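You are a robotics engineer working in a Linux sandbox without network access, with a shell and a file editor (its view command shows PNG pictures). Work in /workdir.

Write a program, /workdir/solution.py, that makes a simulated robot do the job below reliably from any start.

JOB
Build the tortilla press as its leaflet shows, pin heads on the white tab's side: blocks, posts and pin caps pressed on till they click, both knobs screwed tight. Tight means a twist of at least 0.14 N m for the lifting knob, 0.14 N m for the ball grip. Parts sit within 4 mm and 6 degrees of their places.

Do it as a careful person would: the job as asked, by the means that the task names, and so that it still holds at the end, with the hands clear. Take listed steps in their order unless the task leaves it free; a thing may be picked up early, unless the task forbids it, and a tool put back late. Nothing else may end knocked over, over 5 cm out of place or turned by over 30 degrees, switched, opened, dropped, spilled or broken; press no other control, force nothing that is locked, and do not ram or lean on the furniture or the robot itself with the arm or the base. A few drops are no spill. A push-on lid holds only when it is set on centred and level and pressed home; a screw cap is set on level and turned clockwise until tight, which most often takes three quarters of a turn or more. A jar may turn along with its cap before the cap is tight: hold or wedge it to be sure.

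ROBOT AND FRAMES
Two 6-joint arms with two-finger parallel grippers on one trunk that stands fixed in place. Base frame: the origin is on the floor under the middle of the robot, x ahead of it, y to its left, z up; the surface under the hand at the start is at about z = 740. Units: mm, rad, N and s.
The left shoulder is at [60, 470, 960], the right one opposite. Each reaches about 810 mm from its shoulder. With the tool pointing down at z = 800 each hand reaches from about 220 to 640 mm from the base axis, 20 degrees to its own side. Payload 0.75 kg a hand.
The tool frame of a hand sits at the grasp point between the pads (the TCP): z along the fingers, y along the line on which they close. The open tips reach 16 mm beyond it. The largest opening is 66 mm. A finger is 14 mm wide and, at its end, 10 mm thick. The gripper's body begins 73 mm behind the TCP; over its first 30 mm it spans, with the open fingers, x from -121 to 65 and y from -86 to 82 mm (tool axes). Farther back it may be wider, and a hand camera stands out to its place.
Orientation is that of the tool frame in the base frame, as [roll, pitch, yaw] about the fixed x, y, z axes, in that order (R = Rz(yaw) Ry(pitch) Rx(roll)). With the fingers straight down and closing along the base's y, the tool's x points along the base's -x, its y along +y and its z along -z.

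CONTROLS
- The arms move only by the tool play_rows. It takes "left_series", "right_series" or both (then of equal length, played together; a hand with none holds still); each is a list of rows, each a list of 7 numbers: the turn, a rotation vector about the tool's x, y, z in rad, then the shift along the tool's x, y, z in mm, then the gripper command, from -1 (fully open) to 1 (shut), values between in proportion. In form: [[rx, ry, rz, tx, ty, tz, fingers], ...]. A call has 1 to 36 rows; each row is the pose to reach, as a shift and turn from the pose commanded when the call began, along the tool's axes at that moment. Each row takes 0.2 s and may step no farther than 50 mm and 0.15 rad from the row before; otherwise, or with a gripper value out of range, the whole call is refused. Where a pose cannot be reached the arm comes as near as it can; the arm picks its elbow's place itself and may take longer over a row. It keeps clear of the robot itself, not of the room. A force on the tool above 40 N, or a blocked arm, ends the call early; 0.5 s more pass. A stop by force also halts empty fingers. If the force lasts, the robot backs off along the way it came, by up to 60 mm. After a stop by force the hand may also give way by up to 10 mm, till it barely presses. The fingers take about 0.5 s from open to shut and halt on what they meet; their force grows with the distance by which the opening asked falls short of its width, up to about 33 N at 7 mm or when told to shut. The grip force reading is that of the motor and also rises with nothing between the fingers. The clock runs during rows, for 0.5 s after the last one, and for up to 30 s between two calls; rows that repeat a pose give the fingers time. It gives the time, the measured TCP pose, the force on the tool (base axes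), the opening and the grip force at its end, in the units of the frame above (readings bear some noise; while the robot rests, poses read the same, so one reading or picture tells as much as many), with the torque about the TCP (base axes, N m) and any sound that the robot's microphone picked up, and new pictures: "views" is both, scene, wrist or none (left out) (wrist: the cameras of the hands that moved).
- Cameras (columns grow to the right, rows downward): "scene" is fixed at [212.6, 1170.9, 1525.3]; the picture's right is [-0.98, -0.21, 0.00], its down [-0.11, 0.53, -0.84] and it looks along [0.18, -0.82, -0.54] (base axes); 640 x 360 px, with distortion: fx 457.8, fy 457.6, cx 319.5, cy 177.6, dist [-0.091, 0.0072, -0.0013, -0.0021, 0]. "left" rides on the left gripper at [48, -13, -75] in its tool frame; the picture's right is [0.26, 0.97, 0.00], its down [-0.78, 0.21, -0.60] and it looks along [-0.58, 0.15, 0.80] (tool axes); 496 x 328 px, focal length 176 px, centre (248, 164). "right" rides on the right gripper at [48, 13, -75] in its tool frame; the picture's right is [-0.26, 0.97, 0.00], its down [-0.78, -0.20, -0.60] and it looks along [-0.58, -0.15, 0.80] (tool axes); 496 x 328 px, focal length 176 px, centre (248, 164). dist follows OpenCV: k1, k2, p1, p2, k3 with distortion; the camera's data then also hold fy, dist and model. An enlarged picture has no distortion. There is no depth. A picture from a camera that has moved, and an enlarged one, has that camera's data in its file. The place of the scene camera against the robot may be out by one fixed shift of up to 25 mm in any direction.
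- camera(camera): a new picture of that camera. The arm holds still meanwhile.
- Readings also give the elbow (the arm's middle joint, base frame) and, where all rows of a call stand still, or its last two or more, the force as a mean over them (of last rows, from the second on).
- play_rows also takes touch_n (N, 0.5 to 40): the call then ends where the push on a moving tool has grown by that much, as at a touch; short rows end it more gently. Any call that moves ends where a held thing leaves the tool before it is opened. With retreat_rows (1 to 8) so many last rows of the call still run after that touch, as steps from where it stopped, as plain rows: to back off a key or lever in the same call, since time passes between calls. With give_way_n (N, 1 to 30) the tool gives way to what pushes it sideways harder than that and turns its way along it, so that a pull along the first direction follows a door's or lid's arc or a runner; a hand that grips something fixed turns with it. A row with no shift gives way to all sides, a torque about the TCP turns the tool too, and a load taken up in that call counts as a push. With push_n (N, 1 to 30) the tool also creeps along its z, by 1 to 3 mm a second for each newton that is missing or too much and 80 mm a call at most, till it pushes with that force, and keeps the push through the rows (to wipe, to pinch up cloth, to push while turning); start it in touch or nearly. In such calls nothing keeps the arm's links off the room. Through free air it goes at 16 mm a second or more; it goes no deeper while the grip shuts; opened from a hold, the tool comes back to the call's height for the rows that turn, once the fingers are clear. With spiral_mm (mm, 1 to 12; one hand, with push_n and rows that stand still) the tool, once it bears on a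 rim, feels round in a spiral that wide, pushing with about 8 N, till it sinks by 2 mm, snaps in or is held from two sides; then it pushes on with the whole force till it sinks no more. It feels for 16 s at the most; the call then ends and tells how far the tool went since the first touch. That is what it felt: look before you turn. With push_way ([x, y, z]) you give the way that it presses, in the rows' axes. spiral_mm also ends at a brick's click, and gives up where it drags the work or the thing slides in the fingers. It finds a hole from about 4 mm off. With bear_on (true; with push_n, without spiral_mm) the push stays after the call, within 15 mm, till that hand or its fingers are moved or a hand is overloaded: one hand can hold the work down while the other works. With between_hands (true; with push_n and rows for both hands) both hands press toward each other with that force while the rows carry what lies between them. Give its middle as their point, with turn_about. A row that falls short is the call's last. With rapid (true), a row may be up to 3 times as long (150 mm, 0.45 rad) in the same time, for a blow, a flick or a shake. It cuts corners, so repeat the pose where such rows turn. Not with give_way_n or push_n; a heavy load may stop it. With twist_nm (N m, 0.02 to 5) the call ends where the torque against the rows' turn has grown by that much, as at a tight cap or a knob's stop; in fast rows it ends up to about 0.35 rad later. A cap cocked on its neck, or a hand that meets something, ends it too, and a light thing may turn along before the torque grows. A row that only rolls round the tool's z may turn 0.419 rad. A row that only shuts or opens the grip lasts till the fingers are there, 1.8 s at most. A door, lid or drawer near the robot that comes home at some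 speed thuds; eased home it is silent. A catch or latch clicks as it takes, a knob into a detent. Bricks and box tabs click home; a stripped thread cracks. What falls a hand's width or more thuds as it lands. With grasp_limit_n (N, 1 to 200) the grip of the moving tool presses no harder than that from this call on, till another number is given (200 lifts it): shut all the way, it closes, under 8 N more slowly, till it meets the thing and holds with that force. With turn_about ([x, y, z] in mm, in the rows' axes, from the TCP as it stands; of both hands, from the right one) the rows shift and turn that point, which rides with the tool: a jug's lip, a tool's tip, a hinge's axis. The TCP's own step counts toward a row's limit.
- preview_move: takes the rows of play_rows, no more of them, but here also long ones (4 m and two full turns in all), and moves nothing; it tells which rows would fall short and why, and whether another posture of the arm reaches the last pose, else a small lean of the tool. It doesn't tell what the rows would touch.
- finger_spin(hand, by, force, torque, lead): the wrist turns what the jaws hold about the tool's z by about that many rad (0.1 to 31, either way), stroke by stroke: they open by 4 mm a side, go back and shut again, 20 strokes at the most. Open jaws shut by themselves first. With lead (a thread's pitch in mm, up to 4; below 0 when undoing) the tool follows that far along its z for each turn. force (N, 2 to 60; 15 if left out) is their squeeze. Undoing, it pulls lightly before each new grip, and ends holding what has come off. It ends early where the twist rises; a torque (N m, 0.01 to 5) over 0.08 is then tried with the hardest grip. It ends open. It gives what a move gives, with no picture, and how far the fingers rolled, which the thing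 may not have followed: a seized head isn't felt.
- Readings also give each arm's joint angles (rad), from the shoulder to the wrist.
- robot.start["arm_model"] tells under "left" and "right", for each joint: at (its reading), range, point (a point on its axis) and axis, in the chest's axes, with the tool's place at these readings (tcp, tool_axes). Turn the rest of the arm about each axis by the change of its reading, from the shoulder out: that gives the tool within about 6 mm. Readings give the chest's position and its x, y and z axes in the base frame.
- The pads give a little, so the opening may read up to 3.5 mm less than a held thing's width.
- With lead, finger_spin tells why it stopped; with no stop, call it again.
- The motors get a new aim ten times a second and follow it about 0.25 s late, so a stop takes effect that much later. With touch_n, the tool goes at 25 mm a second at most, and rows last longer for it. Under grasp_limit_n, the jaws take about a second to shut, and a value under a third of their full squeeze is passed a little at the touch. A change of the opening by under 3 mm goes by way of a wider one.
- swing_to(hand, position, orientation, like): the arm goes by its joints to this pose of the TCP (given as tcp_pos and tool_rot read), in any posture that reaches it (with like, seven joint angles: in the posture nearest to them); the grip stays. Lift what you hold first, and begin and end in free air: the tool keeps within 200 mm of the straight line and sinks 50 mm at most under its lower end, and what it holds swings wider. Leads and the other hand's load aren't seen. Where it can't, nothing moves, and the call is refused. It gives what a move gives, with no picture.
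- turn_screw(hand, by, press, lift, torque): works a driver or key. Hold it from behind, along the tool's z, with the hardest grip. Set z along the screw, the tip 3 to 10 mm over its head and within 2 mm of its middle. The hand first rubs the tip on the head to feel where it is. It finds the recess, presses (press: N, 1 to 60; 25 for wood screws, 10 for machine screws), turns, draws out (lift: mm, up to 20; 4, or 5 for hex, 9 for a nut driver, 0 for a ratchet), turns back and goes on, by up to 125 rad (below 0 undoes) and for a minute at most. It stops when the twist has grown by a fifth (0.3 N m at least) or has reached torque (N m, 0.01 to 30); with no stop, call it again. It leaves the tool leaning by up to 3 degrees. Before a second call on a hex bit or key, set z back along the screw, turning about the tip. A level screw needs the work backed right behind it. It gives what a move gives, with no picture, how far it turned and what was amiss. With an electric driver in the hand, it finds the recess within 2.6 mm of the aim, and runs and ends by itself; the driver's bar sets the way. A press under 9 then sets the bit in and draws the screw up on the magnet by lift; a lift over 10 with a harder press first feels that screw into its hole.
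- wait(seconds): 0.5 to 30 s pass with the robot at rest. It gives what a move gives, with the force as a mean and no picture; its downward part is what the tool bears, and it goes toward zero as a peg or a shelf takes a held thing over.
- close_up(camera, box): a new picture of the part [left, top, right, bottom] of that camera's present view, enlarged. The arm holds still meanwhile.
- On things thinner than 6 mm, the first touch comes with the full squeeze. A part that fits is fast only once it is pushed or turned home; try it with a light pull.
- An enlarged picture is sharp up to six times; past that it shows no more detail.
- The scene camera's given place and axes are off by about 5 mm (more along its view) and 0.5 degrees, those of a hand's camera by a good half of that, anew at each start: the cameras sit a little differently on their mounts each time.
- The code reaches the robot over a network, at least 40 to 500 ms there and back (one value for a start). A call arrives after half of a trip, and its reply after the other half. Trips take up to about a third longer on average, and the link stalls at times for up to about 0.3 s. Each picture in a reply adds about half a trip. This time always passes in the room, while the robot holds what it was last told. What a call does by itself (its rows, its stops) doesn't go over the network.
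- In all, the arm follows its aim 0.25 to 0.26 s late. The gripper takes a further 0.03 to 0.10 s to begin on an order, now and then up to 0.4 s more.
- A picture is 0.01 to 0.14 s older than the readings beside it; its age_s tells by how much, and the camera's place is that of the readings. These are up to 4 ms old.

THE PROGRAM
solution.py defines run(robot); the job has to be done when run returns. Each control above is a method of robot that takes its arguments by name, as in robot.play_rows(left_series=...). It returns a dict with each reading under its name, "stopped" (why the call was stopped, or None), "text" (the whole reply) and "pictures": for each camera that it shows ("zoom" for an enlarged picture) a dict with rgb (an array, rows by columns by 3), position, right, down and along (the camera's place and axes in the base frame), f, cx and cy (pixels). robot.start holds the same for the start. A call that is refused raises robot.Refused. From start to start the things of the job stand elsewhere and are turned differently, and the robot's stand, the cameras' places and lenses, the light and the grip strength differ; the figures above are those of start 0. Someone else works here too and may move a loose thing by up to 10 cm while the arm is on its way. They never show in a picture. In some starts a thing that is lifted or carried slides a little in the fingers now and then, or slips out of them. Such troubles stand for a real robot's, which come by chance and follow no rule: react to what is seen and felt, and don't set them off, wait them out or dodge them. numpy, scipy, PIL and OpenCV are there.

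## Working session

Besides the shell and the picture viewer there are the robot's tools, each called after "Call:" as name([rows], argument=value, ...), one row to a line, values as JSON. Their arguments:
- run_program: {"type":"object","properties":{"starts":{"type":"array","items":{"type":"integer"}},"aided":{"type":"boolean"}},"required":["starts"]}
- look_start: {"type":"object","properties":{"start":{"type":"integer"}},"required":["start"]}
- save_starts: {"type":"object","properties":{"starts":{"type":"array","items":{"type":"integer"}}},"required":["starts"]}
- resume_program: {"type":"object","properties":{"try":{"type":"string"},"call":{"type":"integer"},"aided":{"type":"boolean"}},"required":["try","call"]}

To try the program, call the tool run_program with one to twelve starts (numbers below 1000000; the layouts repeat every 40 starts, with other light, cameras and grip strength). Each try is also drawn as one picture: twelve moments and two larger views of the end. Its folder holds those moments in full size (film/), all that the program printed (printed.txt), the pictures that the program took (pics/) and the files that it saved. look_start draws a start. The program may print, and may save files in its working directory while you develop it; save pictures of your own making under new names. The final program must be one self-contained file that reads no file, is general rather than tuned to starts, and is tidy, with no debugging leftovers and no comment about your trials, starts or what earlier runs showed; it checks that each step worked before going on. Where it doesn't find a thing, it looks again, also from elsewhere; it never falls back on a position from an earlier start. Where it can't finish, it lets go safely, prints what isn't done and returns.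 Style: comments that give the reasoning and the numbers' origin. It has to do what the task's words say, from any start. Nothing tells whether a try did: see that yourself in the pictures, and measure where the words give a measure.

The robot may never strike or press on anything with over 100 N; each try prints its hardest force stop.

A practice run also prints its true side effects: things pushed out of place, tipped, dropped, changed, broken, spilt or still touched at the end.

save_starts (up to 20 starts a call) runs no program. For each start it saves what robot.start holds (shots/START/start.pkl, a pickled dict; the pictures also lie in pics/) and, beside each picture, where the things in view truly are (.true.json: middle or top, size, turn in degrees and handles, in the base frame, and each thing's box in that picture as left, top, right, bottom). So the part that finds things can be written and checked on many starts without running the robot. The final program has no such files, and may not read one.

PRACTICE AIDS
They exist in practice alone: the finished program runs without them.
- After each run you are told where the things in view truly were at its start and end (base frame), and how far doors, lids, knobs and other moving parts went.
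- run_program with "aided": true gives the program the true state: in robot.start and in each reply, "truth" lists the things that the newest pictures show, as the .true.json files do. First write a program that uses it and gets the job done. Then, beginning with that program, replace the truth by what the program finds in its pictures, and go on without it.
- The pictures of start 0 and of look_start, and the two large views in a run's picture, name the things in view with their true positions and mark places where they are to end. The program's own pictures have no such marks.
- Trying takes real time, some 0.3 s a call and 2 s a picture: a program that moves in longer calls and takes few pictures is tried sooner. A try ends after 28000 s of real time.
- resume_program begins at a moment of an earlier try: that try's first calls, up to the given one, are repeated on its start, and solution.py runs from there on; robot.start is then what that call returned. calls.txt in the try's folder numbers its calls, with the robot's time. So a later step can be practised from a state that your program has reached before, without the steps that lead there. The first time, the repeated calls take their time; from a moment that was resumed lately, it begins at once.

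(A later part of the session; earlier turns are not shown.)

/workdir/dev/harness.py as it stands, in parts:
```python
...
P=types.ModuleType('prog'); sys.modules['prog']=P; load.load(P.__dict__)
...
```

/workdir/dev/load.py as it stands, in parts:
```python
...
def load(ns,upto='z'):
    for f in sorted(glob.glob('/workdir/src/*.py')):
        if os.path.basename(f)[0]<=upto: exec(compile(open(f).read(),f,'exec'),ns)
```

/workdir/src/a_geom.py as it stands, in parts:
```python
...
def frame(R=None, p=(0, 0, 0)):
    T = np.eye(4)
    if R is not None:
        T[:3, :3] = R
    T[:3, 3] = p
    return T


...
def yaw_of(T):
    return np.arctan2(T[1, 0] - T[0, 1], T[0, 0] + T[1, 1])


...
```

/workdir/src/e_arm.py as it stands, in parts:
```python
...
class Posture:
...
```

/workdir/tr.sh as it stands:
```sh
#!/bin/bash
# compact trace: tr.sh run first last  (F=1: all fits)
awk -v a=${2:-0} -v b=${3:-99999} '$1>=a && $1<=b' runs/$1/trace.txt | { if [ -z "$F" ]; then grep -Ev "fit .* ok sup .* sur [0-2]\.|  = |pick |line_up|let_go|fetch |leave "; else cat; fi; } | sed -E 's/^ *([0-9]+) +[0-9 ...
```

View /tmp/m.png

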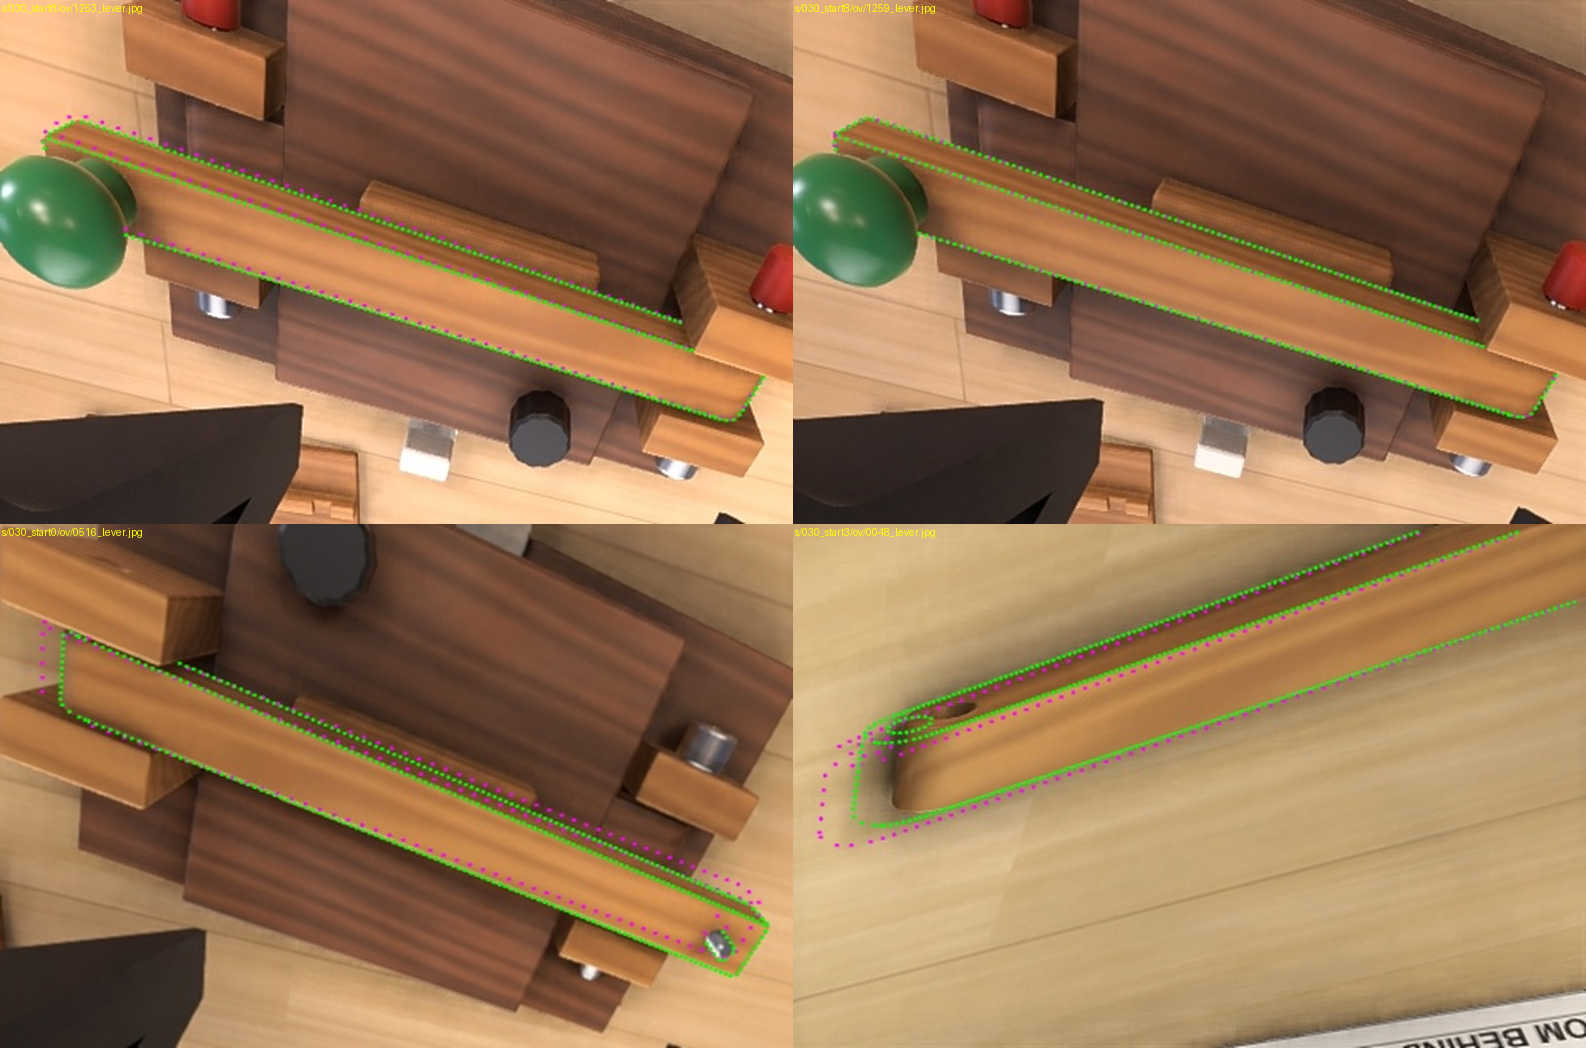

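```bash
cd /workdir; ./tr.sh 030_start5 292 481 | cut -c1-175 | grep -v "travel\|fingers\|overlook\|= left\|= right"
```

```text
292 fit plate ok sup 0.75 sur 3.1 det 0.72 n 358 d [0.6 -0 -1] [-0.2 -0.1 0.3]
292 left plate miss [0.8 -0.1 -0.5] turn [-0 -0.1 -0] [('base',[395,115,756],-90,0,[740,772]),('plate',[395,130,783],-90,0,[764,802])]
292 #### step pin long pin plate
292 slide_true plate (-92.00 0 0) (1.30 2)
292 thread long pin 0.76
292 plan long pin19 6.1 right width 17 0.3/12 > 0.3/9 [304 -102.9 748.5] False cpu 0.3
292 grasp long pin19 Hold
297 close_in right [506.9 -94.2 787.7] None 0.6/-2.0/0.4 [0.3 0.5 2] F [-0.1 -2.5 2.1]
300 close_in right [507 -94.2 787.6] None 1.5/-1.9/0.4 0.9/1.1/0.5 [-0.9 0 -1.1] F [1.2 -0.1 2.9]
301 glide right [507 -94.2 768.6] left [0.8 1.7 2.8] F [-8.7 -7.3 1.9] 
302 truth long pin [554,-79,758] 104.0 90 [748,768]
302 truth short pin [551,-116,758] 104.0 90 [747,768]
302 truth cap [566,-147,757] 103.0 88 [749,766]
302 truth cap [574,-180,757] 103.0 89 [749,766]
302 truth rest [562,-131,748] -76.0 0 [740,757]
303 glide right [506.5 -95.6 795.3] left [1.3 1.9 1.6] F [4.5 5.5 -5.7] 
304 set_down right [304 -102.9 748.5]
307 close_in right [303.8 -114.2 765.1] None 0.4/-0.8/0.3 [-0.3 -0.3 0.8] F [-1.1 -1.7 1.4]
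308 glide right [303.8 -114.2 756.1] left [0.4 0.6 -1.5] F [-1 -3 7.5] 
309 truth long pin [303,-65,746] -179.0 93 [734,759]
310 glide right [302.4 -114.3 813.3] left [-1.1 -1.3 -0.6] F [-0.6 -0.9 -6.1] 
311 plan long pin19 3.7 left width 17 0.8/14 > 1.4/12 [343.5 204.6 774.4] cpu 0.2
311 grasp long pin19 Hold
315 close_in left [304.5 -109.3 782.4] None 1.8/-4.6/0.4 [1.6 -1 4.6] F [0.2 0.4 3.5]
320 close_in left [304.5 -109.1 782.3] None 4.0/-5.1/0.9 1.3/1.9/0.5 1.4/0.3/0.2 0.2/-0.9/0.1 [-0.2 0.1 0.9] F [2.4 -4.5 2.2]
321 glide left [304.5 -109.1 759.3] left [0.8 -1.2 0.9] F [-3.8 10.2 4.6] 
322 truth long pin [303,-66,747] 180.0 93 [734,759]
323 glide left [302.5 -109.2 788.2] left [1.9 -1.9 3.4] F [1.2 -1.2 -6] 
328 close_in left [261 205 783.9] None 0.8/-0.0/0.4 [-0 0.8 0.1] F [-5.2 4.6 1.7]
330 enter Fitting 8 (2 2)
331 close_in left [266.1 205 783.6] None 0.4/-0.8/0.2 [-0.8 0.2 0.3] F [-4.1 5.7 0.8]
332 glide left [277.1 204.9 783.6] left [1 0.3 0.6] F [-5.9 5.3 2.2] miss [0.2 0.8 -79] turn [-0.1 -0.1 0.3]
334 glide left [287.2 204.4 783.2] left [0.3 0.5 0.2] F [-4.9 5.1 1.6] miss [0.5 0.7 -68.2] turn [-0.1 -0.1 0.2]
336 glide left [297.3 203.9 783.3] left [0.8 0.2 -0] F [-5.3 4.1 1.6] miss [0.8 0.6 -57.9] turn [-0.2 -0.1 0.3]
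338 glide left [307.2 203.6 783.4] left [0.2 -0.5 0.2] F [-3.8 2.8 1.2] miss [-0.3 0.8 -47.8] turn [-0.2 -0.2 0.3]
340 glide left [317.6 203.8 783.4] left [0.1 0.5 0.4] F [-6 5.4 1.2] miss [0.4 0.8 -37.3] turn [-0.1 -0.4 0.2]
342 glide left [328.1 203.8 783.5] left [1 0.1 0.1] F [-6.7 5 0.5] miss [0.3 0.6 -27.5] turn [-0.2 -0.1 0.3]
344 glide left [336.7 203.9 783.5] left [0.5 -0.2 0] F [-6.5 3.3 0.6] miss [-0.2 0.3 -18.6] turn [-0.1 -0.2 0.3]
346 truth plate [396,129,783] -90.0 0 [764,802]
346 truth long pin [375,206,772] 90.0 90 [762,783]
347 glide left [336.5 204.1 833.3] left [-0.4 -0.8 -0.5] F [0 0.1 -5.5] 
347 push_home long pin19
347 reach Hold base8 [0 1 0]
350 close_in left [305.8 204.9 785.4] None 0.8/0.6/0.3 [0.6 -0.5 -0.6] F [-4.9 4.1 1.1]
352 close_in left [312.8 204.9 785.4] None 0.5/-0.1/0.3 [-0.1 -0.3 -0.3] F [-4.3 4.9 2.4]
353 truth long pin [393,206,772] 90.0 90 [762,783]
353 glide left [338.2 204.6 785.4] left [-0.2 0.7 0.8] F [-6 5 1.4] 
354 truth long pin [394,206,772] 90.0 90 [762,783]
354 glide left [324.7 204.7 785.4] left [-0.8 1 -0.5] F [7 -5.2 -3.9] 
355 truth base [396,113,756] -90.0 0 [740,772]
355 truth disc [380,112,770] -90.0 0 [759,781]
355 truth plate [403,130,783] -84.0 0 [764,802]
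355 truth long pin [394,205,772] 93.0 90 [762,783]
355 truth block [425,206,775] -87.0 0 [762,788]
355 truth block [365,205,775] 93.0 0 [762,788]
355 truth post [378,21,795] 91.0 0 [762,827]
355 truth post [416,22,795] 90.0 0 [762,827]
355 > play_rows {} heard: pop,pop,pop
355 glide left [325.5 203.7 845.9] left [-0.5 1.1 -0.4] F [0.2 0.3 -5.9] 
357 review 
361 fit plate FAIL sup 0.76 sur 6.7 det 0.74 n 400 d [-1.7 8.5 -0.9] [-0.1 0 5.1]
362 fit plate ok sup 0.76 sur 4.1 det 0.73 n 385 d [-1.8 8.6 -0.8] [-0.1 0 5.1]
362 press_again 
362 review 
366 fit plate ok sup 0.76 sur 3.8 det 0.75 n 400 d [0.2 -0.1 -0.9] [-0.1 -0 0.1]
367 reach Hold base8 [-0 -0 -1]
370 close_in left [379 18.7 854.8] None 0.8/1.6/0.3 [-0.8 -0.3 -1.6] F [2.5 -3.6 3.4]
372 close_in left [379.1 18.7 847.8] None 0.4/-2.8/0.4 [0.1 -0.4 2.8] F [-5.2 7.4 0.7]
373 > play_rows {} heard: snap
373 glide left [379.1 18.8 840.8] left [-0.3 -0.1 -3.6] F [2 -0.7 10.5] 
374 glide left [379.1 18.8 836.8] left [-0.4 -0.2 -7.6] F [1.6 -1.9 15.6] 
375 glide left [379.1 18.8 832.8] left [-0.5 -0 -11.5] F [-0.6 -0.3 18.3] 
376 glide left [379.1 18.8 828.8] left [-0.6 -0.1 -15.5] F [-6.4 11.8 20.8] 
377 glide left [379.7 18.9 894.3] left [0.4 0.6 -0.3] F [0.4 -0.5 -4.9] 
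377 review 
381 fit plate ok sup 0.75 sur 4.1 det 0.76 n 400 d [0.1 -0.1 -1] [-0.1 0 -0.1]
382 reach Hold base8 [-0 -0 -1]
385 close_in left [414.8 18.9 856] None 1.2/3.3/0.4 [0.4 1.2 -3.3] F [1.7 -2.3 3.3]
387 close_in left [414.8 18.8 849] None 0.5/-0.4/0.2 [0.3 0.3 0.4] F [-0.3 1.4 1.9]
388 glide left [414.8 18.8 842] left [-0 0.8 -3.6] F [-6 9.8 5.2] 
389 truth post [416,21,795] 90.0 0 [762,827]
389 glide left [414.8 18.8 838] left [-0.1 0.9 -7.5] F [-2.3 2.1 11.4] 
390 glide left [414.8 18.8 834] left [-0.3 1.1 -11.4] F [-4 5 16.8] 
391 glide left [414.8 18.8 830] left [-1.7 3.2 -15.5] F [-2.9 3.1 18.4] 
392 glide left [416.5 15.6 895.5] left [1.2 0.5 1] F [1 -1.1 -5.7] 
392 review 
396 fit plate ok sup 0.76 sur 3.9 det 0.75 n 400 d [-0.1 -0.1 -0.9] [-0.1 0.1 -0]
397 reach Hold base8 [-0 -0 -1]
400 close_in left [369.1 202.3 816] None 0.6/0.2/0.3 [-0.5 0.3 -0.2] F [1.1 -1.6 3.5]
402 close_in left [369.3 202.2 809] None 0.4/-0.4/0.3 [0 0.4 0.4] F [1.2 -1.3 3.4]
403 > play_rows {} heard: snap
403 glide left [369.3 202.2 802] left [-0.8 0.3 -2.5] F [-1.5 0.7 14.4] 
404 glide left [369.3 202.2 798] left [-0.9 0.3 -6.5] F [-3.2 2.3 21] 
405 glide left [369.3 202.3 794] left [-1 0.3 -10.5] F [-6.5 5 27.4] 
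406 truth block [366,205,775] 93.0 0 [762,788]
406 > play_rows {} stops so far: 1,the hardest at 42 N | stopped in row 6 (left hand): the force on the tool passed its limit at 42 N (the readings are from after the stop); t
406 !! Trouble('the arm was stopped: stopped in row 6 (left hand): the force on the tool passed its limit at 42 N (the readings are from after the stop); the commanded pose is
406 recover 
406 withdraw left
407 > play_rows {} stops so far: 1,the hardest at 42 N
407 glide left [370.8 201.6 864.6] left [-3 2.5 -7] F [-0.3 -0.4 -4.7] 
407 withdraw right
407 search fallen=True
407 review 
408 > play_rows {} stops so far: 1,the hardest at 42 N
411 fit plate ok sup 0.76 sur 4.0 det 0.75 n 400 d [-0 -0.4 -0.9] [-0.1 0.1 -0.3]
411 press_again 
411 review 
412 > play_rows {} stops so far: 1,the hardest at 42 N
415 fit plate ok sup 0.75 sur 4.0 det 0.73 n 400 d [-0.1 0.1 -0.9] [-0.1 0.1 0]
416 reach Hold base8 [-0 -0 -1]
417 > play_rows {} stops so far: 1,the hardest at 42 N
419 > play_rows {} stops so far: 1,the hardest at 42 N
420 > play_rows {} stops so far: 1,the hardest at 42 N
420 close_in left [379 19.2 854.8] None 3.8/9.9/1.5 0.9/3.2/0.5 [-0.8 -0.4 -3.2] F [2 -1.8 2.7]
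422 > play_rows {} stops so far: 1,the hardest at 42 N
423 > play_rows {} stops so far: 1,the hardest at 42 N
423 close_in left [379 19.2 847.8] None 1.6/0.9/0.2 0.4/0.1/0.1 [0.3 -0.3 -0.1] F [2.9 -3.3 2.9]
424 > play_rows {} stops so far: 1,the hardest at 42 N
424 glide left [379 19.2 840.8] left [-0.1 0.4 -3.5] F [0.6 -0.1 8.1] 
425 > play_rows {} stops so far: 1,the hardest at 42 N
425 glide left [379 19.2 836.8] left [-0.3 0.5 -7.4] F [-0.9 1.2 12.4] 
426 > play_rows {} stops so far: 1,the hardest at 42 N
426 glide left [379 19.2 832.8] left [-0.5 0.5 -11.4] F [1.3 -1 18] 
427 > play_rows {} stops so far: 1,the hardest at 42 N
427 glide left [379 19.2 828.8] left [-0.6 0.6 -15.3] F [-2 2.7 21.6] 
428 > play_rows {} stops so far: 1,the hardest at 42 N
428 glide left [379.6 18.7 894.1] left [0.8 -0.2 -1.6] F [0 -1.3 -5] 
428 review 
429 > play_rows {} stops so far: 1,the hardest at 42 N
432 fit plate ok sup 0.76 sur 4.0 det 0.75 n 400 d [0.2 -0.1 -1] [-0.1 0 -0]
433 reach Hold base8 [-0 -0 -1]
434 > play_rows {} stops so far: 1,the hardest at 42 N
436 > play_rows {} stops so far: 1,the hardest at 42 N
436 close_in left [414.9 19 856] None 1.5/2.0/0.3 [-1.5 -0.1 -2] F [-0.4 1.3 2.3]
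438 > play_rows {} stops so far: 1,the hardest at 42 N
438 close_in left [414.9 19 849] None 0.8/0.3/0.1 [0.1 -0.8 -0.3] F [1.5 -1.3 3.6]
439 > play_rows {} stops so far: 1,the hardest at 42 N
439 glide left [414.9 19 842] left [-0.1 -0.5 -3.3] F [-1.1 4.2 6.4] 
440 truth block [426,206,775] -87.0 0 [762,788]
440 > play_rows {} stops so far: 1,the hardest at 42 N
440 glide left [414.9 19 838] left [-0.2 -0.2 -7.2] F [-3.6 4.5 10.2] 
441 > play_rows {} stops so far: 1,the hardest at 42 N
441 glide left [414.9 19 834] left [-1.6 1.9 -11.1] F [-0.5 1.6 13.2] 
442 > play_rows {} stops so far: 1,the hardest at 42 N
442 glide left [415 19 830] left [-2.8 3.2 -15.1] F [-8.6 11.2 15.7] 
443 > play_rows {} stops so far: 1,the hardest at 42 N
443 glide left [417.7 15.8 895.2] left [0.8 1.4 -1.6] F [1.3 -1.3 -5.3] 
443 review 
444 > play_rows {} stops so far: 1,the hardest at 42 N
447 fit plate ok sup 0.76 sur 3.8 det 0.74 n 400 d [-0.1 0.1 -0.9] [-0.1 0.1 -0]
448 reach Hold base8 [-0 -0 -1]
449 > play_rows {} stops so far: 1,the hardest at 42 N
451 > play_rows {} stops so far: 1,the hardest at 42 N
451 close_in left [369.2 202.7 816] None 0.7/-1.0/0.4 [-0.3 0.6 1] F [1 -1.2 4.5]
453 > play_rows {} stops so far: 1,the hardest at 42 N
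453 close_in left [369.3 202.7 809] None 0.9/-1.3/0.2 [0.8 -0.2 1.3] F [-0.3 -0.6 2.6]
454 > play_rows {} stops so far: 1,the hardest at 42 N
454 glide left [369.3 202.7 802] left [0 0.2 -2.5] F [-1.8 2 9.9] 
455 > play_rows {} stops so far: 1,the hardest at 42 N
455 glide left [369.3 202.7 798] left [-0.1 0.2 -6.4] F [-4.1 2.4 18.5] 
456 > play_rows {} stops so far: 1,the hardest at 42 N
456 glide left [369.3 202.7 794] left [-0.4 0.2 -10.3] F [-5.2 4.1 27.2] 
457 > play_rows {} stops so far: 1,the hardest at 42 N
457 glide left [369.3 202.7 790] left [-0.6 0.2 -14.2] F [-9.4 8.1 37.3] 
458 > play_rows {} stops so far: 1,the hardest at 42 N
458 glide left [370 202.5 854.2] left [-0.9 1.3 -2] F [1.7 -0.4 -5.9] 
458 review 
459 > play_rows {} stops so far: 1,the hardest at 42 N
462 fit plate ok sup 0.75 sur 4.0 det 0.73 n 400 d [0 -0.1 -0.9] [-0.1 0.1 -0]
463 reach Hold base8 [-0 -0 -1]
464 > play_rows {} stops so far: 1,the hardest at 42 N
466 > play_rows {} stops so far: 1,the hardest at 42 N
466 close_in left [428.8 202.6 816.1] None 0.2/1.2/0.1 [-0.2 0.1 -1.2] F [-0.7 -0.2 2.1]
468 > play_rows {} stops so far: 1,the hardest at 42 N
468 close_in left [428.7 202.7 809.1] None 0.7/0.0/0.4 [-0.1 0.7 -0] F [0.3 -0.9 3.5]
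469 truth plate [402,129,783] -85.0 0 [764,802]
469 truth long pin [395,205,772] 92.0 90 [762,783]
469 truth block [426,205,775] -87.0 0 [762,788]
469 > play_rows {} heard: snap | stops so far: 1,the hardest at 42 N
469 glide left [428.7 202.7 802.1] left [0.2 0.7 -3] F [0 -1.1 10.3] 
470 > play_rows {} stops so far: 1,the hardest at 42 N
470 glide left [428.5 201.9 855.1] left [-0.6 -0 -1.7] F [-0.1 -0.1 -5.2] 
470 #### step knob knob plate
470 slide_true plate (60 0 0) (9 3.50)
470 grasp plate9 Hold
471 > play_rows {} stops so far: 1,the hardest at 42 N
473 fit plate FAIL sup 0.86 sur 6.0 det 0.89 n 319 d [0.8 -0.7 -0.3] [0.1 0.1 -0.1]
473 !! Trouble('the plate is not where it was') 
473 !! Trouble('the plate is not where it was') 
473 #### TROUBLE Trouble('the plate is not where it was') spot:51 < straddle:62 < grasp:75 < slide_true:237 < knob:303
473 recover 
473 withdraw left
474 > play_rows {} stops so far: 1,the hardest at 42 N
474 glide left [406 116.3 918.5] left [0.7 0.1 -2.6] F [0.2 0 -4.7] 
474 withdraw right
474 look_again plate9
475 > play_rows {} stops so far: 1,the hardest at 42 N
477 search fallen=True
477 review 
478 > play_rows {} stops so far: 1,the hardest at 42 N
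481 fit plate ok sup 0.75 sur 4.1 det 0.74 n 400 d [-0.4 -0.1 -1] [-0.1 0 -0.2]
481 #### step knob knob plate
481 slide_true plate (60 0 0) (9 3.50)
481 grasp plate9 Hold
```

```bash
cd /workdir; for s in 0 2 3 5 8 12 14 18; do echo "== $s"; grep -E -A1 "heard: .*pop" runs/030_start$s/trace.txt | sed -E 's/ +/ /g' | cut -c1-150; done; echo; ./tr.sh 030_start14 275 310 | cut -c1-175 | grep -v "travel\|fingers\|overlook\|= left\|= right"; ./tr.sh 030_start14 310 900 | grep "heard\|!!" | cut -c1-100 | uniq | head -30
```

```text
== 0
 566 945.4 > play_rows {} heard: pop
 566 945.4 glide left [327.6 45.5 883.3]z[ 0. 0. -1.] left [2.6 2. 1.1] F [ 0.6 -0.5 -4.8] 
--
 597 1003.8 > play_rows {} heard: pop, pop, pop
 598 1003.8 fit base FAIL sup 0.17 sur 1.2 det 0.16 n 104 d [-3. -0.9 0.3] [-0. -0.1 -1.7] sd [0.37 0.32 0.34] [0.2 0.2 0.2]
== 2
== 3
 378 564.6 > play_rows {} heard: pop
 378 564.6 glide left [331.9 195.1 844.8]z[-0.01 -0. -1. ] left [ 0.1 1.2 -0.6] F [ 0.2 -1.2 -5.1] 
--
 713 1150.0 > play_rows {} heard: pop, pop, pop
 714 1150.0 truth short pin [436.0, 35.0, 811.0] 109.0 90 [801.0, 822.0]
== 5
 355 496.4 > play_rows {} heard: pop, pop, pop
 355 496.4 glide left [325.5 203.7 845.9]z[ 0. -0. -1.] left [-0.5 1.1 -0.4] F [ 0.2 0.3 -5.9] 
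--
 690 1064.4 > play_rows {} heard: pop | stops so far: 1, the hardest at 42 N
 690 1064.4 glide left [336.7 19. 884.4]z[ 0. 0.01 -1. ] left [ 2. 1.7 -0.4] F [ 1.1 -1. -5.5] 
--
 722 1121.9 > play_rows {} heard: pop, pop, pop | stops so far: 1, the hardest at 42 N
 723 1124.2 truth base [426.0, 133.0, 756.0] -50.0 0 [740.0, 772.0]
== 8
 374 481.9 > play_rows {} heard: pop
 374 481.9 glide left [417. 27.7 784.9]z[ 0.42 -0.01 -0.91] left [0.2 0.4 0. ] F [ 6.6 -10.7 -5.3] miss [ -1.4 2.3 -26.3] turn [-0.4 0.2 -0. ]
--
 755 1051.2 > play_rows {} heard: pop | stops so far: 1, the hardest at 46 N
 755 1051.2 glide left [448.8 209.5 821. ]z[-0.21 0.01 -0.98] left [0.9 0.1 1. ] F [10.4 -6.4 -4.5] miss [ -0.2 0.5 -55.1] turn [ 0.3 0. -0.1]
--
 987 1438.9 > play_rows {} heard: pop | stops so far: 1, the hardest at 46 N
 988 1438.9 fit base ok sup 0.74 sur 0.9 det 0.68 n 48 d [1.3 0.5 0.5] [ 0. 0.1 -0.8] sd [0.84 0.38 0.61] [0.2 0.2 0.2]
== 12
 472 906.9 > play_rows {'grasp_limit_n': 9.795918367346939, 'twist_nm': 0.1} heard: pop
 472 906.9 roll q6 -0.56 cmd -0.572 twist 0.05 gap 14.2 z 810.2 F [ 2.1 -14.3 -0.3]
--
 614 1148.7 > play_rows {} heard: pop, pop
 614 1148.7 glide right [356.3 -22.2 818.4]z[-0.01 0.1 -0.99] left [-1.3 -0.7 0.6] F [ 8.3 11.9 -1.6] miss [ 1.8 -0.6 -2. ] turn [-0.2 -0.2 0. ]
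--
 724 1337.3 > play_rows {} heard: pop, pop
 724 1337.3 glide right [295.8 -42.4 883.2]z[-0. -0. -1.] left [ 1.3 -0.2 1.4] F [-0.3 -0.2 -4.9] 
== 14
 299 378.8 > play_rows {} heard: pop, pop
 299 378.8 glide left [278.9 303.3 846.6]z[-0. -0. -1.] left [-0.1 0.8 -1. ] F [ 0.1 -0.3 -5.3] 
== 18
 274 406.0 > play_rows {} heard: pop
 274 406.0 glide left [351.5 367.5 847. ]z[-0.01 0. -1. ] left [ 1.4 0.5 -1.6] F [ 0.4 -1.2 -4.5] 

275 close_in left [211 298.8 784.3] None 0.9/-0.7/0.2 [-0.7 0.2 0.8] F [-4 2.3 0.7]
276 glide left [221.9 299.8 784.3] left [-0.4 0.1 0] F [-4.9 2.4 1.2] miss [-0 0.2 -77.6] turn [-0.1 -0.1 -0.1]
278 glide left [233.4 300.9 784.2] left [0.6 0.4 0.2] F [-5.9 2 1.2] miss [0.7 0.8 -67.5] turn [-0.4 0.2 0.2]
280 glide left [243.7 301.2 784.2] left [-0 -0.2 0.2] F [-4.4 2.8 1.9] miss [0.5 1 -56.5] turn [-0.5 0 0.2]
282 glide left [254.9 302.5 784.2] left [-0.4 -0.2 0.4] F [-5 2.5 1.4] miss [0.6 1 -45] turn [-0.4 0.1 0.1]
284 glide left [266 303.4 784.2] left [0.4 -0.3 0] F [-5.5 2.1 0.8] miss [0.4 0.6 -34] turn [-0.3 0.2 0]
286 glide left [276.6 304.6 784.2] left [-0.3 -0.4 0.1] F [-5.4 1.7 -0.3] miss [0.5 0.8 -23.1] turn [-0.4 0.3 -0]
288 glide left [282.1 305.4 784.2] left [-0.5 -0.5 0.2] F [-5.2 3.1 0.8] miss [0.3 0.6 -17.5] turn [-0.2 0.4 0.4]
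290 truth long pin [325,313,772] 95.0 90 [761,784]
291 glide left [284.1 306.4 834.2] left [-1.3 -1 -0.6] F [-0.4 -0.3 -5.4] 
291 push_home long pin19
291 reach Hold base8 [0 1 0]
294 close_in left [259.5 303.6 784.9] None 0.2/-0.9/0.1 [-0.9 -0 0.2] F [-3.8 3.2 2.1]
296 close_in left [266.6 304.2 784.9] None 1.1/-0.6/0.4 [-0.5 -1.1 0.3] F [-2.6 2.8 0.3]
297 truth long pin [343,315,772] 95.0 90 [760,784]
297 glide left [290.4 306.4 784.9] left [1.8 0.9 0.4] F [-6.7 2.4 0.1] 
298 glide left [277 305.2 784.9] left [-1.9 1.9 -1.7] F [5.5 -3.4 -3.6] 
299 truth base [353,220,756] -83.0 0 [740,772]
299 truth disc [336,217,770] -83.0 0 [759,781]
299 truth plate [357,237,783] -78.0 0 [764,802]
299 truth long pin [340,311,773] 99.0 90 [761,785]
299 truth block [312,307,776] -81.0 0 [763,789]
299 truth block [371,315,776] 99.0 0 [763,789]
299 truth post [383,131,795] -83.0 0 [762,827]
299 truth post [345,127,795] -83.0 0 [762,827]
299 > play_rows {} heard: pop,pop
299 glide left [278.9 303.3 846.6] left [-0.1 0.8 -1] F [0.1 -0.3 -5.3] 
300 fit base ok sup 0.79 sur 3.5 det 0.71 n 352 d [3.6 -0.8 1.7] [-0.1 -0.1 1.4]
301 fit long pin ok sup 0.83 sur 3.3 det 0.70 n 123 d [1.7 0.2 1] [0.1 -0.3 0.1]
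301 review 
305 fit plate FAIL sup 0.44 sur 1.7 det 0.33 n 400 d [-0.6 -2.9 0.1] [-0 -0.1 -0.2]
306 fit plate ok sup 0.77 sur 5.2 det 0.79 n 390 d [-1.7 8.7 -1.1] [-0 0 4.6]
306 press_again 
306 review 
310 fit plate ok sup 0.77 sur 4.9 det 0.77 n 400 d [0.1 -0 -1.1] [0 0 0]
347 > play_rows {} heard: snap
349 !! Trouble('the arm was stopped: stopped in row 5 (left hand): the force on the tool passed its 
398 !! Trouble('the arm was stopped: stopped in row 5 (left hand): the force on the tool passed its 
447 !! Trouble('the arm was stopped: stopped in row 5 (left hand): the force on the tool passed its 
496 !! Trouble('the arm was stopped: stopped in row 5 (left hand): the force on the tool passed its 
545 !! Trouble('the arm was stopped: stopped in row 5 (left hand): the force on the tool passed its 
570 !! Trouble('the plate is not where it was') 
619 !! Trouble('the arm was stopped: stopped in row 4 (left hand): the force on the tool passed its 
669 !! Trouble('the arm was stopped: stopped in row 5 (left hand): the force on the tool passed its 
```

```bash
cd /workdir; ./tr.sh 030_start0 588 640 | cut -c1-175 | grep -v "fingers\|overlook\|= left\|= right" | head -50; ./tr.sh 030_start5 712 728 | cut -c1-175 | grep -v "fingers\|overlook\|= left\|= right" | head -50
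```

```text
588 glide left [371.9 39.2 894.1] left [0.3 0.2 0.8] F [-0.1 -1.7 -5.3] 
588 #### step cap long pin
588 slide_press 
588 slide base8 plate9 (Capping Capping Crowning)
588 plan cap21 5.6 right width 16 1.1/34 > 0.7/34 [508 1.5 748] False cpu 0.6
588 plan cap22 3.1 right width 16 0.6/0 > 0.0/0 [330.4 -159 748] False cpu 0.6
588 plan ball17 3.9 right width 30 0.2/24 > 0.3/24 [508 9 740] False cpu 0.3
588 plan cap21 3.4 right width 16 1.1/24 > 0.2/24 [339.5 -69.8 748] False cpu 0.5
588 plan cap22 3.5 right width 16 0.5/12 > 0.0/12 [339.5 -69.8 748] False cpu 0.5
588 plan ball17 1.7 right width 30 0.0/0 > 0.0/0 [333 -16 740] False cpu 0.3
588 plan cap21 5.9 right width 16 1.1/24 > 0.8/24 [483 1.5 748] False cpu 0.6
588 plan cap22 3.7 right width 16 0.5/12 > 0.1/12 [533 -223.5 748] False cpu 0.5
588 plan ball17 3.8 right width 30 0.3/34 > 1.5/34 [308 134 740] False cpu 0.5
588 plan cap21 4.0 right width 16 0.8/34 > 0.4/34 [383 1.5 748] False cpu 0.5
588 plan cap22 3.6 right width 16 0.5/12 > 0.0/12 [383 -23.5 748] False cpu 0.5
588 plan ball17 1.5 right width 30 0.0/0 > 0.0/0 [358 9 740] False cpu 0.3
588 plan cap21 5.5 right width 16 0.8/34 > 0.3/34 [351.5 -62.2 748] False cpu 0.5
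588 plan cap22 2.8 right width 16 0.5/12 > 0.0/12 [385.6 -123 748] False cpu 0.5
588 plan ball17 3.6 right width 30 0.0/0 > 0.0/0 [358 9 740] False cpu 0.3
588 plan cap21 5.2 right width 16 1.1/24 > 0.2/24 [335.6 -173 748] False cpu 0.5
588 plan cap22 6.4 right width 16 0.6/0 > 0.0/0 [283 -123.5 748] False cpu 0.5
588 plan ball17 4.0 right width 30 0.0/0 > 0.0/0 [308 -91 740] False cpu 0.4
588 grasp plate9 Hold
588 travel left [401.2 133.3 857.4]
591 fit plate ok sup 0.82 sur 3.3 det 0.76 n 266 d [0.4 -0.2 -0.6] [0.1 -0.1 0.1]
592 close_in left [401.2 133.2 845.2] None 1.0/-1.0/0.2 [-0.2 -1 1] F [0.5 -1 3]
594 close_in left [401.2 133.3 845.2] None 0.6/0.1/0.2 [-0.3 0.5 -0.1] F [0.1 -0.1 3.3]
595 glide left [401.2 133.3 802.2] left [-0.3 -0.1 0.1] F [0.9 -1.5 2] 
596 truth plate [400,147,783] -95.0 0 [764,802]
596 truth knob [343,95,792] -59.0 0 [782,802]
597 truth base [388,112,756] -76.0 0 [740,772]
597 truth disc [372,109,770] -76.0 0 [759,781]
597 truth lever [392,123,818] -80.0 0 [802,834]
597 truth long pin [365,201,772] 107.0 90 [762,783]
597 truth short pin [407,22,811] 103.0 90 [801,822]
597 truth block [337,194,775] 107.0 0 [762,788]
597 truth block [395,210,775] -73.0 1 [762,789]
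597 truth post [429,28,795] -76.0 0 [762,827]
597 truth post [392,18,795] 105.0 0 [762,827]
597 truth knob [362,60,792] -34.0 0 [782,802]
597 > play_rows {} heard: pop,pop,pop
598 fit base FAIL sup 0.17 sur 1.2 det 0.16 n 104 d [-3 -0.9 0.3] [-0 -0.1 -1.7]
599 truth block [337,194,775] 107.0 1 [762,788]
599 fit base FAIL sup 0.17 sur 0.6 det 0.15 n 108 d [-1.4 0.5 0.3] [-0 -0.1 -1.4]
600 fit base FAIL sup 0.31 sur 2.3 det 0.36 n 79 d [-1.4 -28.5 0.5] [0 -0.1 -2.9]
600 !! Trouble('the base is not where it was') 
600 #### TROUBLE Trouble('the base is not where it was') see_work:193 < look_at:196 < slide_press:354 < cap:360
600 recover 
600 withdraw left
601 truth plate [390,130,783] -71.0 0 [764,802]
712 > play_rows {} stops so far: 1,the hardest at 42 N
712 glide left [381.2 16.1 893.7] left [0.4 1.9 -3.1] F [0.3 0.5 -4.6] 
712 #### step cap long pin
712 slide_press 
712 slide base8 plate9 (Capping Capping Crowning)
712 plan cap21 5.9 right width 16 1.1/34 > 1.7/34 [504 26.5 748] False cpu 0.6
712 plan cap22 3.5 right width 16 0.5/12 > 0.5/12 [481.6 -173 748] False cpu 0.5
712 plan ball17 4.3 right width 30 0.2/24 > 0.2/24 [529 -16 740] False cpu 0.5
712 plan cap21 3.9 right width 16 1.1/24 > 0.2/24 [335.5 -69.8 748] False cpu 0.4
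712 plan cap22 4.2 right width 16 0.5/12 > 0.1/12 [335.5 -69.8 748] False cpu 0.4
712 plan ball17 2.0 right width 30 0.0/0 > 0.0/0 [329 -16 740] False cpu 0.3
712 plan cap21 3.2 right width 16 1.1/24 > 0.2/24 [385.5 -44.8 748] False cpu 0.4
712 plan cap22 2.9 right width 16 0.5/12 > 0.1/12 [385.5 -44.8 748] False cpu 0.4
712 plan ball17 1.6 right width 30 0.0/12 > 0.0/12 [379 9 740] False cpu 0.2
712 plan cap21 5.3 right width 16 1.1/34 > 0.6/34 [504 1.5 748] False cpu 0.5
712 plan cap22 4.0 right width 16 0.5/12 > 0.1/12 [454 -148.5 748] False cpu 0.5
712 plan ball17 3.7 left width 30 1.6/42 > 0.5/42 [404 259 740] False cpu 0.4
712 plan cap21 7.5 right width 16 1.5/34 > 0.4/34 [297.5 130.2 748] False cpu 0.6
712 plan cap22 3.7 right width 16 0.5/12 > 0.1/12 [479 -223.5 748] False cpu 0.5
712 plan ball17 2.8 right width 30 0.3/34 > 0.5/34 [329 134 740] False cpu 0.5
712 grasp plate9 Hold
712 travel left [400 114.3 857.6]
713 > play_rows {} stops so far: 1,the hardest at 42 N
715 fit plate ok sup 0.89 sur 3.5 det 0.89 n 270 d [0.6 -0.1 -0.4] [0.2 0.2 0.1]
716 > play_rows {} stops so far: 1,the hardest at 42 N
716 close_in left [399.8 114 845.5] None 1.1/-1.6/0.2 [1 -0.3 1.6] F [1.9 -1.2 2.2]
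718 > play_rows {} stops so far: 1,the hardest at 42 N
719 > play_rows {} stops so far: 1,the hardest at 42 N
719 close_in left [399.7 114 845.5] None 1.6/-2.2/0.4 0.9/1.4/0.2 [-0.6 0.7 -1.4] F [1.1 0.3 2.8]
720 > play_rows {} stops so far: 1,the hardest at 42 N
720 glide left [399.7 114 802.5] left [-0.2 0.1 -1] F [-1.3 0.7 3.3] 
721 > play_rows {'grasp_limit_n': 200} stops so far: 1,the hardest at 42 N
722 truth base [420,130,756] -59.0 0 [740,772]
722 truth disc [406,120,770] -61.0 0 [759,781]
722 truth lever [421,141,818] -63.0 0 [802,834]
722 truth long pin [372,208,772] 124.0 90 [762,783]
722 truth short pin [464,48,811] 120.0 89 [801,822]
722 truth block [398,225,775] -56.0 1 [762,788]
722 truth block [347,193,775] 124.0 0 [762,788]
722 truth post [452,41,795] 122.0 1 [762,827]
722 truth post [484,61,795] 121.0 0 [762,827]
722 truth knob [411,72,792] -136.0 0 [782,802]
722 > play_rows {} heard: pop,pop,pop | stops so far: 1,the hardest at 42 N
723 truth base [426,133,756] -50.0 0 [740,772]
723 truth disc [413,122,770] -52.0 0 [759,781]
723 truth lever [425,145,818] -54.0 0 [802,834]
723 truth long pin [366,203,772] 133.0 90 [762,783]
723 truth short pin [481,59,812] 129.0 89 [801,822]
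723 truth block [390,224,775] -47.0 1 [762,788]
723 truth block [345,184,775] 132.0 1 [762,789]
```

```bash
cd /workdir; grep -n "^ *72[2-6] " runs/030_start5/trace.txt | grep -v truth | cut -c1-220; grep "^72[12] " runs/030_start5/calls.txt | cut -c1-1500; python3 - <<'E'
import pickle,numpy as np,sys
sys.path.insert(0,'dev')
from harness import *
np.set_printoptions(precision=2,suppress=True,linewidth=200)
for run,n in (('030_start5',722),('030_start0',597),('030_start3',713)):
  for m in pickle.load(open(f'runs/{run}/moves.pkl','rb')):
    if m['by']=='follow' and abs(m['n']-n)<=1:
        a=types.SimpleNamespace(sign=1,shoulder=np.array([60,470,960.]))
        print(run,m['n'],len(m['cmd']),m['F']); 
        for q in [m['q0'],*m['cmd'][::8],m['q']]:
            T=P.Posture(a,q).tool; print('  ',T[:3,3],np.round(P.yaw_of(T@P.frame(P.DOWN))/P.DEG,1),q)
E
ls runs/030_start5/film
```

```text
1351: 722 1121.9    > play_rows {} heard: pop, pop, pop | stops so far: 1, the hardest at 42 N
1362: 723 1124.2    > play_rows {} stops so far: 1, the hardest at 42 N
1364: 724 1124.2  fit base FAIL sup 0.24 sur 1.5 det 0.25 n 110 d [-0.6 -4.9  0.3] [ 0.  -0.  -2.4] sd [0.24 0.31 0.34] [0.2 0.2 0.2]
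1365: 725 1124.2  fit base FAIL sup 0.26 sur 1.5 det 0.29 n 117 d [ 0.4 -2.2  0.2] [-0.2  0.1 -4.6] sd [0.28 0.31 0.35] [0.2 0.2 0.2]
1367: 726 1124.2  fit base FAIL sup 0.25 sur 0.9 det 0.30 n 116 d [ 1.9 -2.6  0.2] [-0.1  0.1 -4.3] sd [0.31 0.31 0.35] [0.2 0.2 0.2]
1368: 726 1124.2  !! Trouble('the base is not where it was') 
1369: 726 1124.2 #### TROUBLE Trouble('the base is not where it was') see_work:193 < look_at:196 < slide_press:354 < cap:360
1370: 726 1124.2 recover 
1371: 726 1124.2  withdraw  left
1372: 726 1124.2   let_go  left base8
721 1113.8 s play_rows
722 1121.9 s play_rows
030_start5 723 45 [-10.1   5.7   0.7]
   [398.6 122.1 802.6] -94.7 [ 0.79  0.68  1.43  0.02  1.06 -0.87]
   [397.46 123.57 798.53] -94.5 [ 0.79  0.68  1.44  0.02  1.06 -0.87]
   [404.23 130.63 799.12] -81.3 [ 0.77  0.68  1.44  0.02  1.06 -0.66]
   [411.01 137.97 798.73] -67.5 [ 0.75  0.68  1.44  0.02  1.05 -0.44]
   [420.36 140.23 802.17] -56.6 [ 0.73  0.68  1.43  0.02  1.05 -0.27]
   [427.6  147.14 802.18] -42.9 [ 0.71  0.68  1.42  0.02  1.06 -0.05]
   [434.86 154.09 802.2 ] -29.1 [0.69 0.69 1.42 0.02 1.06 0.17]
   [428.5 149.6 802.2] -30.6 [0.71 0.68 1.42 0.03 1.06 0.16]
030_start0 597 27 [-4.1  6.9  4.2]
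   [399.8 134.9 799.5] -95.3 [ 0.79  0.65  1.5  -0.04  1.   -0.85]
   [400.14 131.92 805.4 ] -95.5 [ 0.8   0.63  1.5  -0.04  1.   -0.85]
   [399.75 121.11 807.54] -82.0 [ 0.81  0.65  1.47 -0.04  1.01 -0.6 ]
   [398.92 115.49 807.32] -70.6 [ 0.82  0.66  1.45 -0.04  1.02 -0.39]
   [397.94 108.57 807.46] -56.8 [ 0.83  0.67  1.43 -0.04  1.02 -0.14]
   [397.4 117.1 799.2] -61.5 [ 0.83  0.68  1.44 -0.05  1.03 -0.22]
030_start3 713 21 [  8.3 -10.3  -6.5]
   [405.   91.1 803.8] 89.4 [ 0.84  0.71  1.37 -0.02  1.02  2.41]
   [403.76  91.36 797.94] 88.2 [ 0.84  0.72  1.37 -0.02  1.01  2.39]
   [418.6  108.08 814.88] 102.3 [ 0.8   0.67  1.41 -0.02  0.99  2.59]
   [426.09 124.21 814.41] 113.8 [ 0.76  0.65  1.44 -0.02  0.98  2.76]
   [415.7 122.5 804.2] 115.1 [ 0.78  0.66  1.46 -0.01  0.97  2.8 ]
00_0s.png
01_76s.png
02_130s.png
03_258s.png
04_497s.png
05_681s.png
06_936s.png
07_1165s.png
08_1593s.png
09_2188s.png
10_2427s.png
11_2730s.png
```

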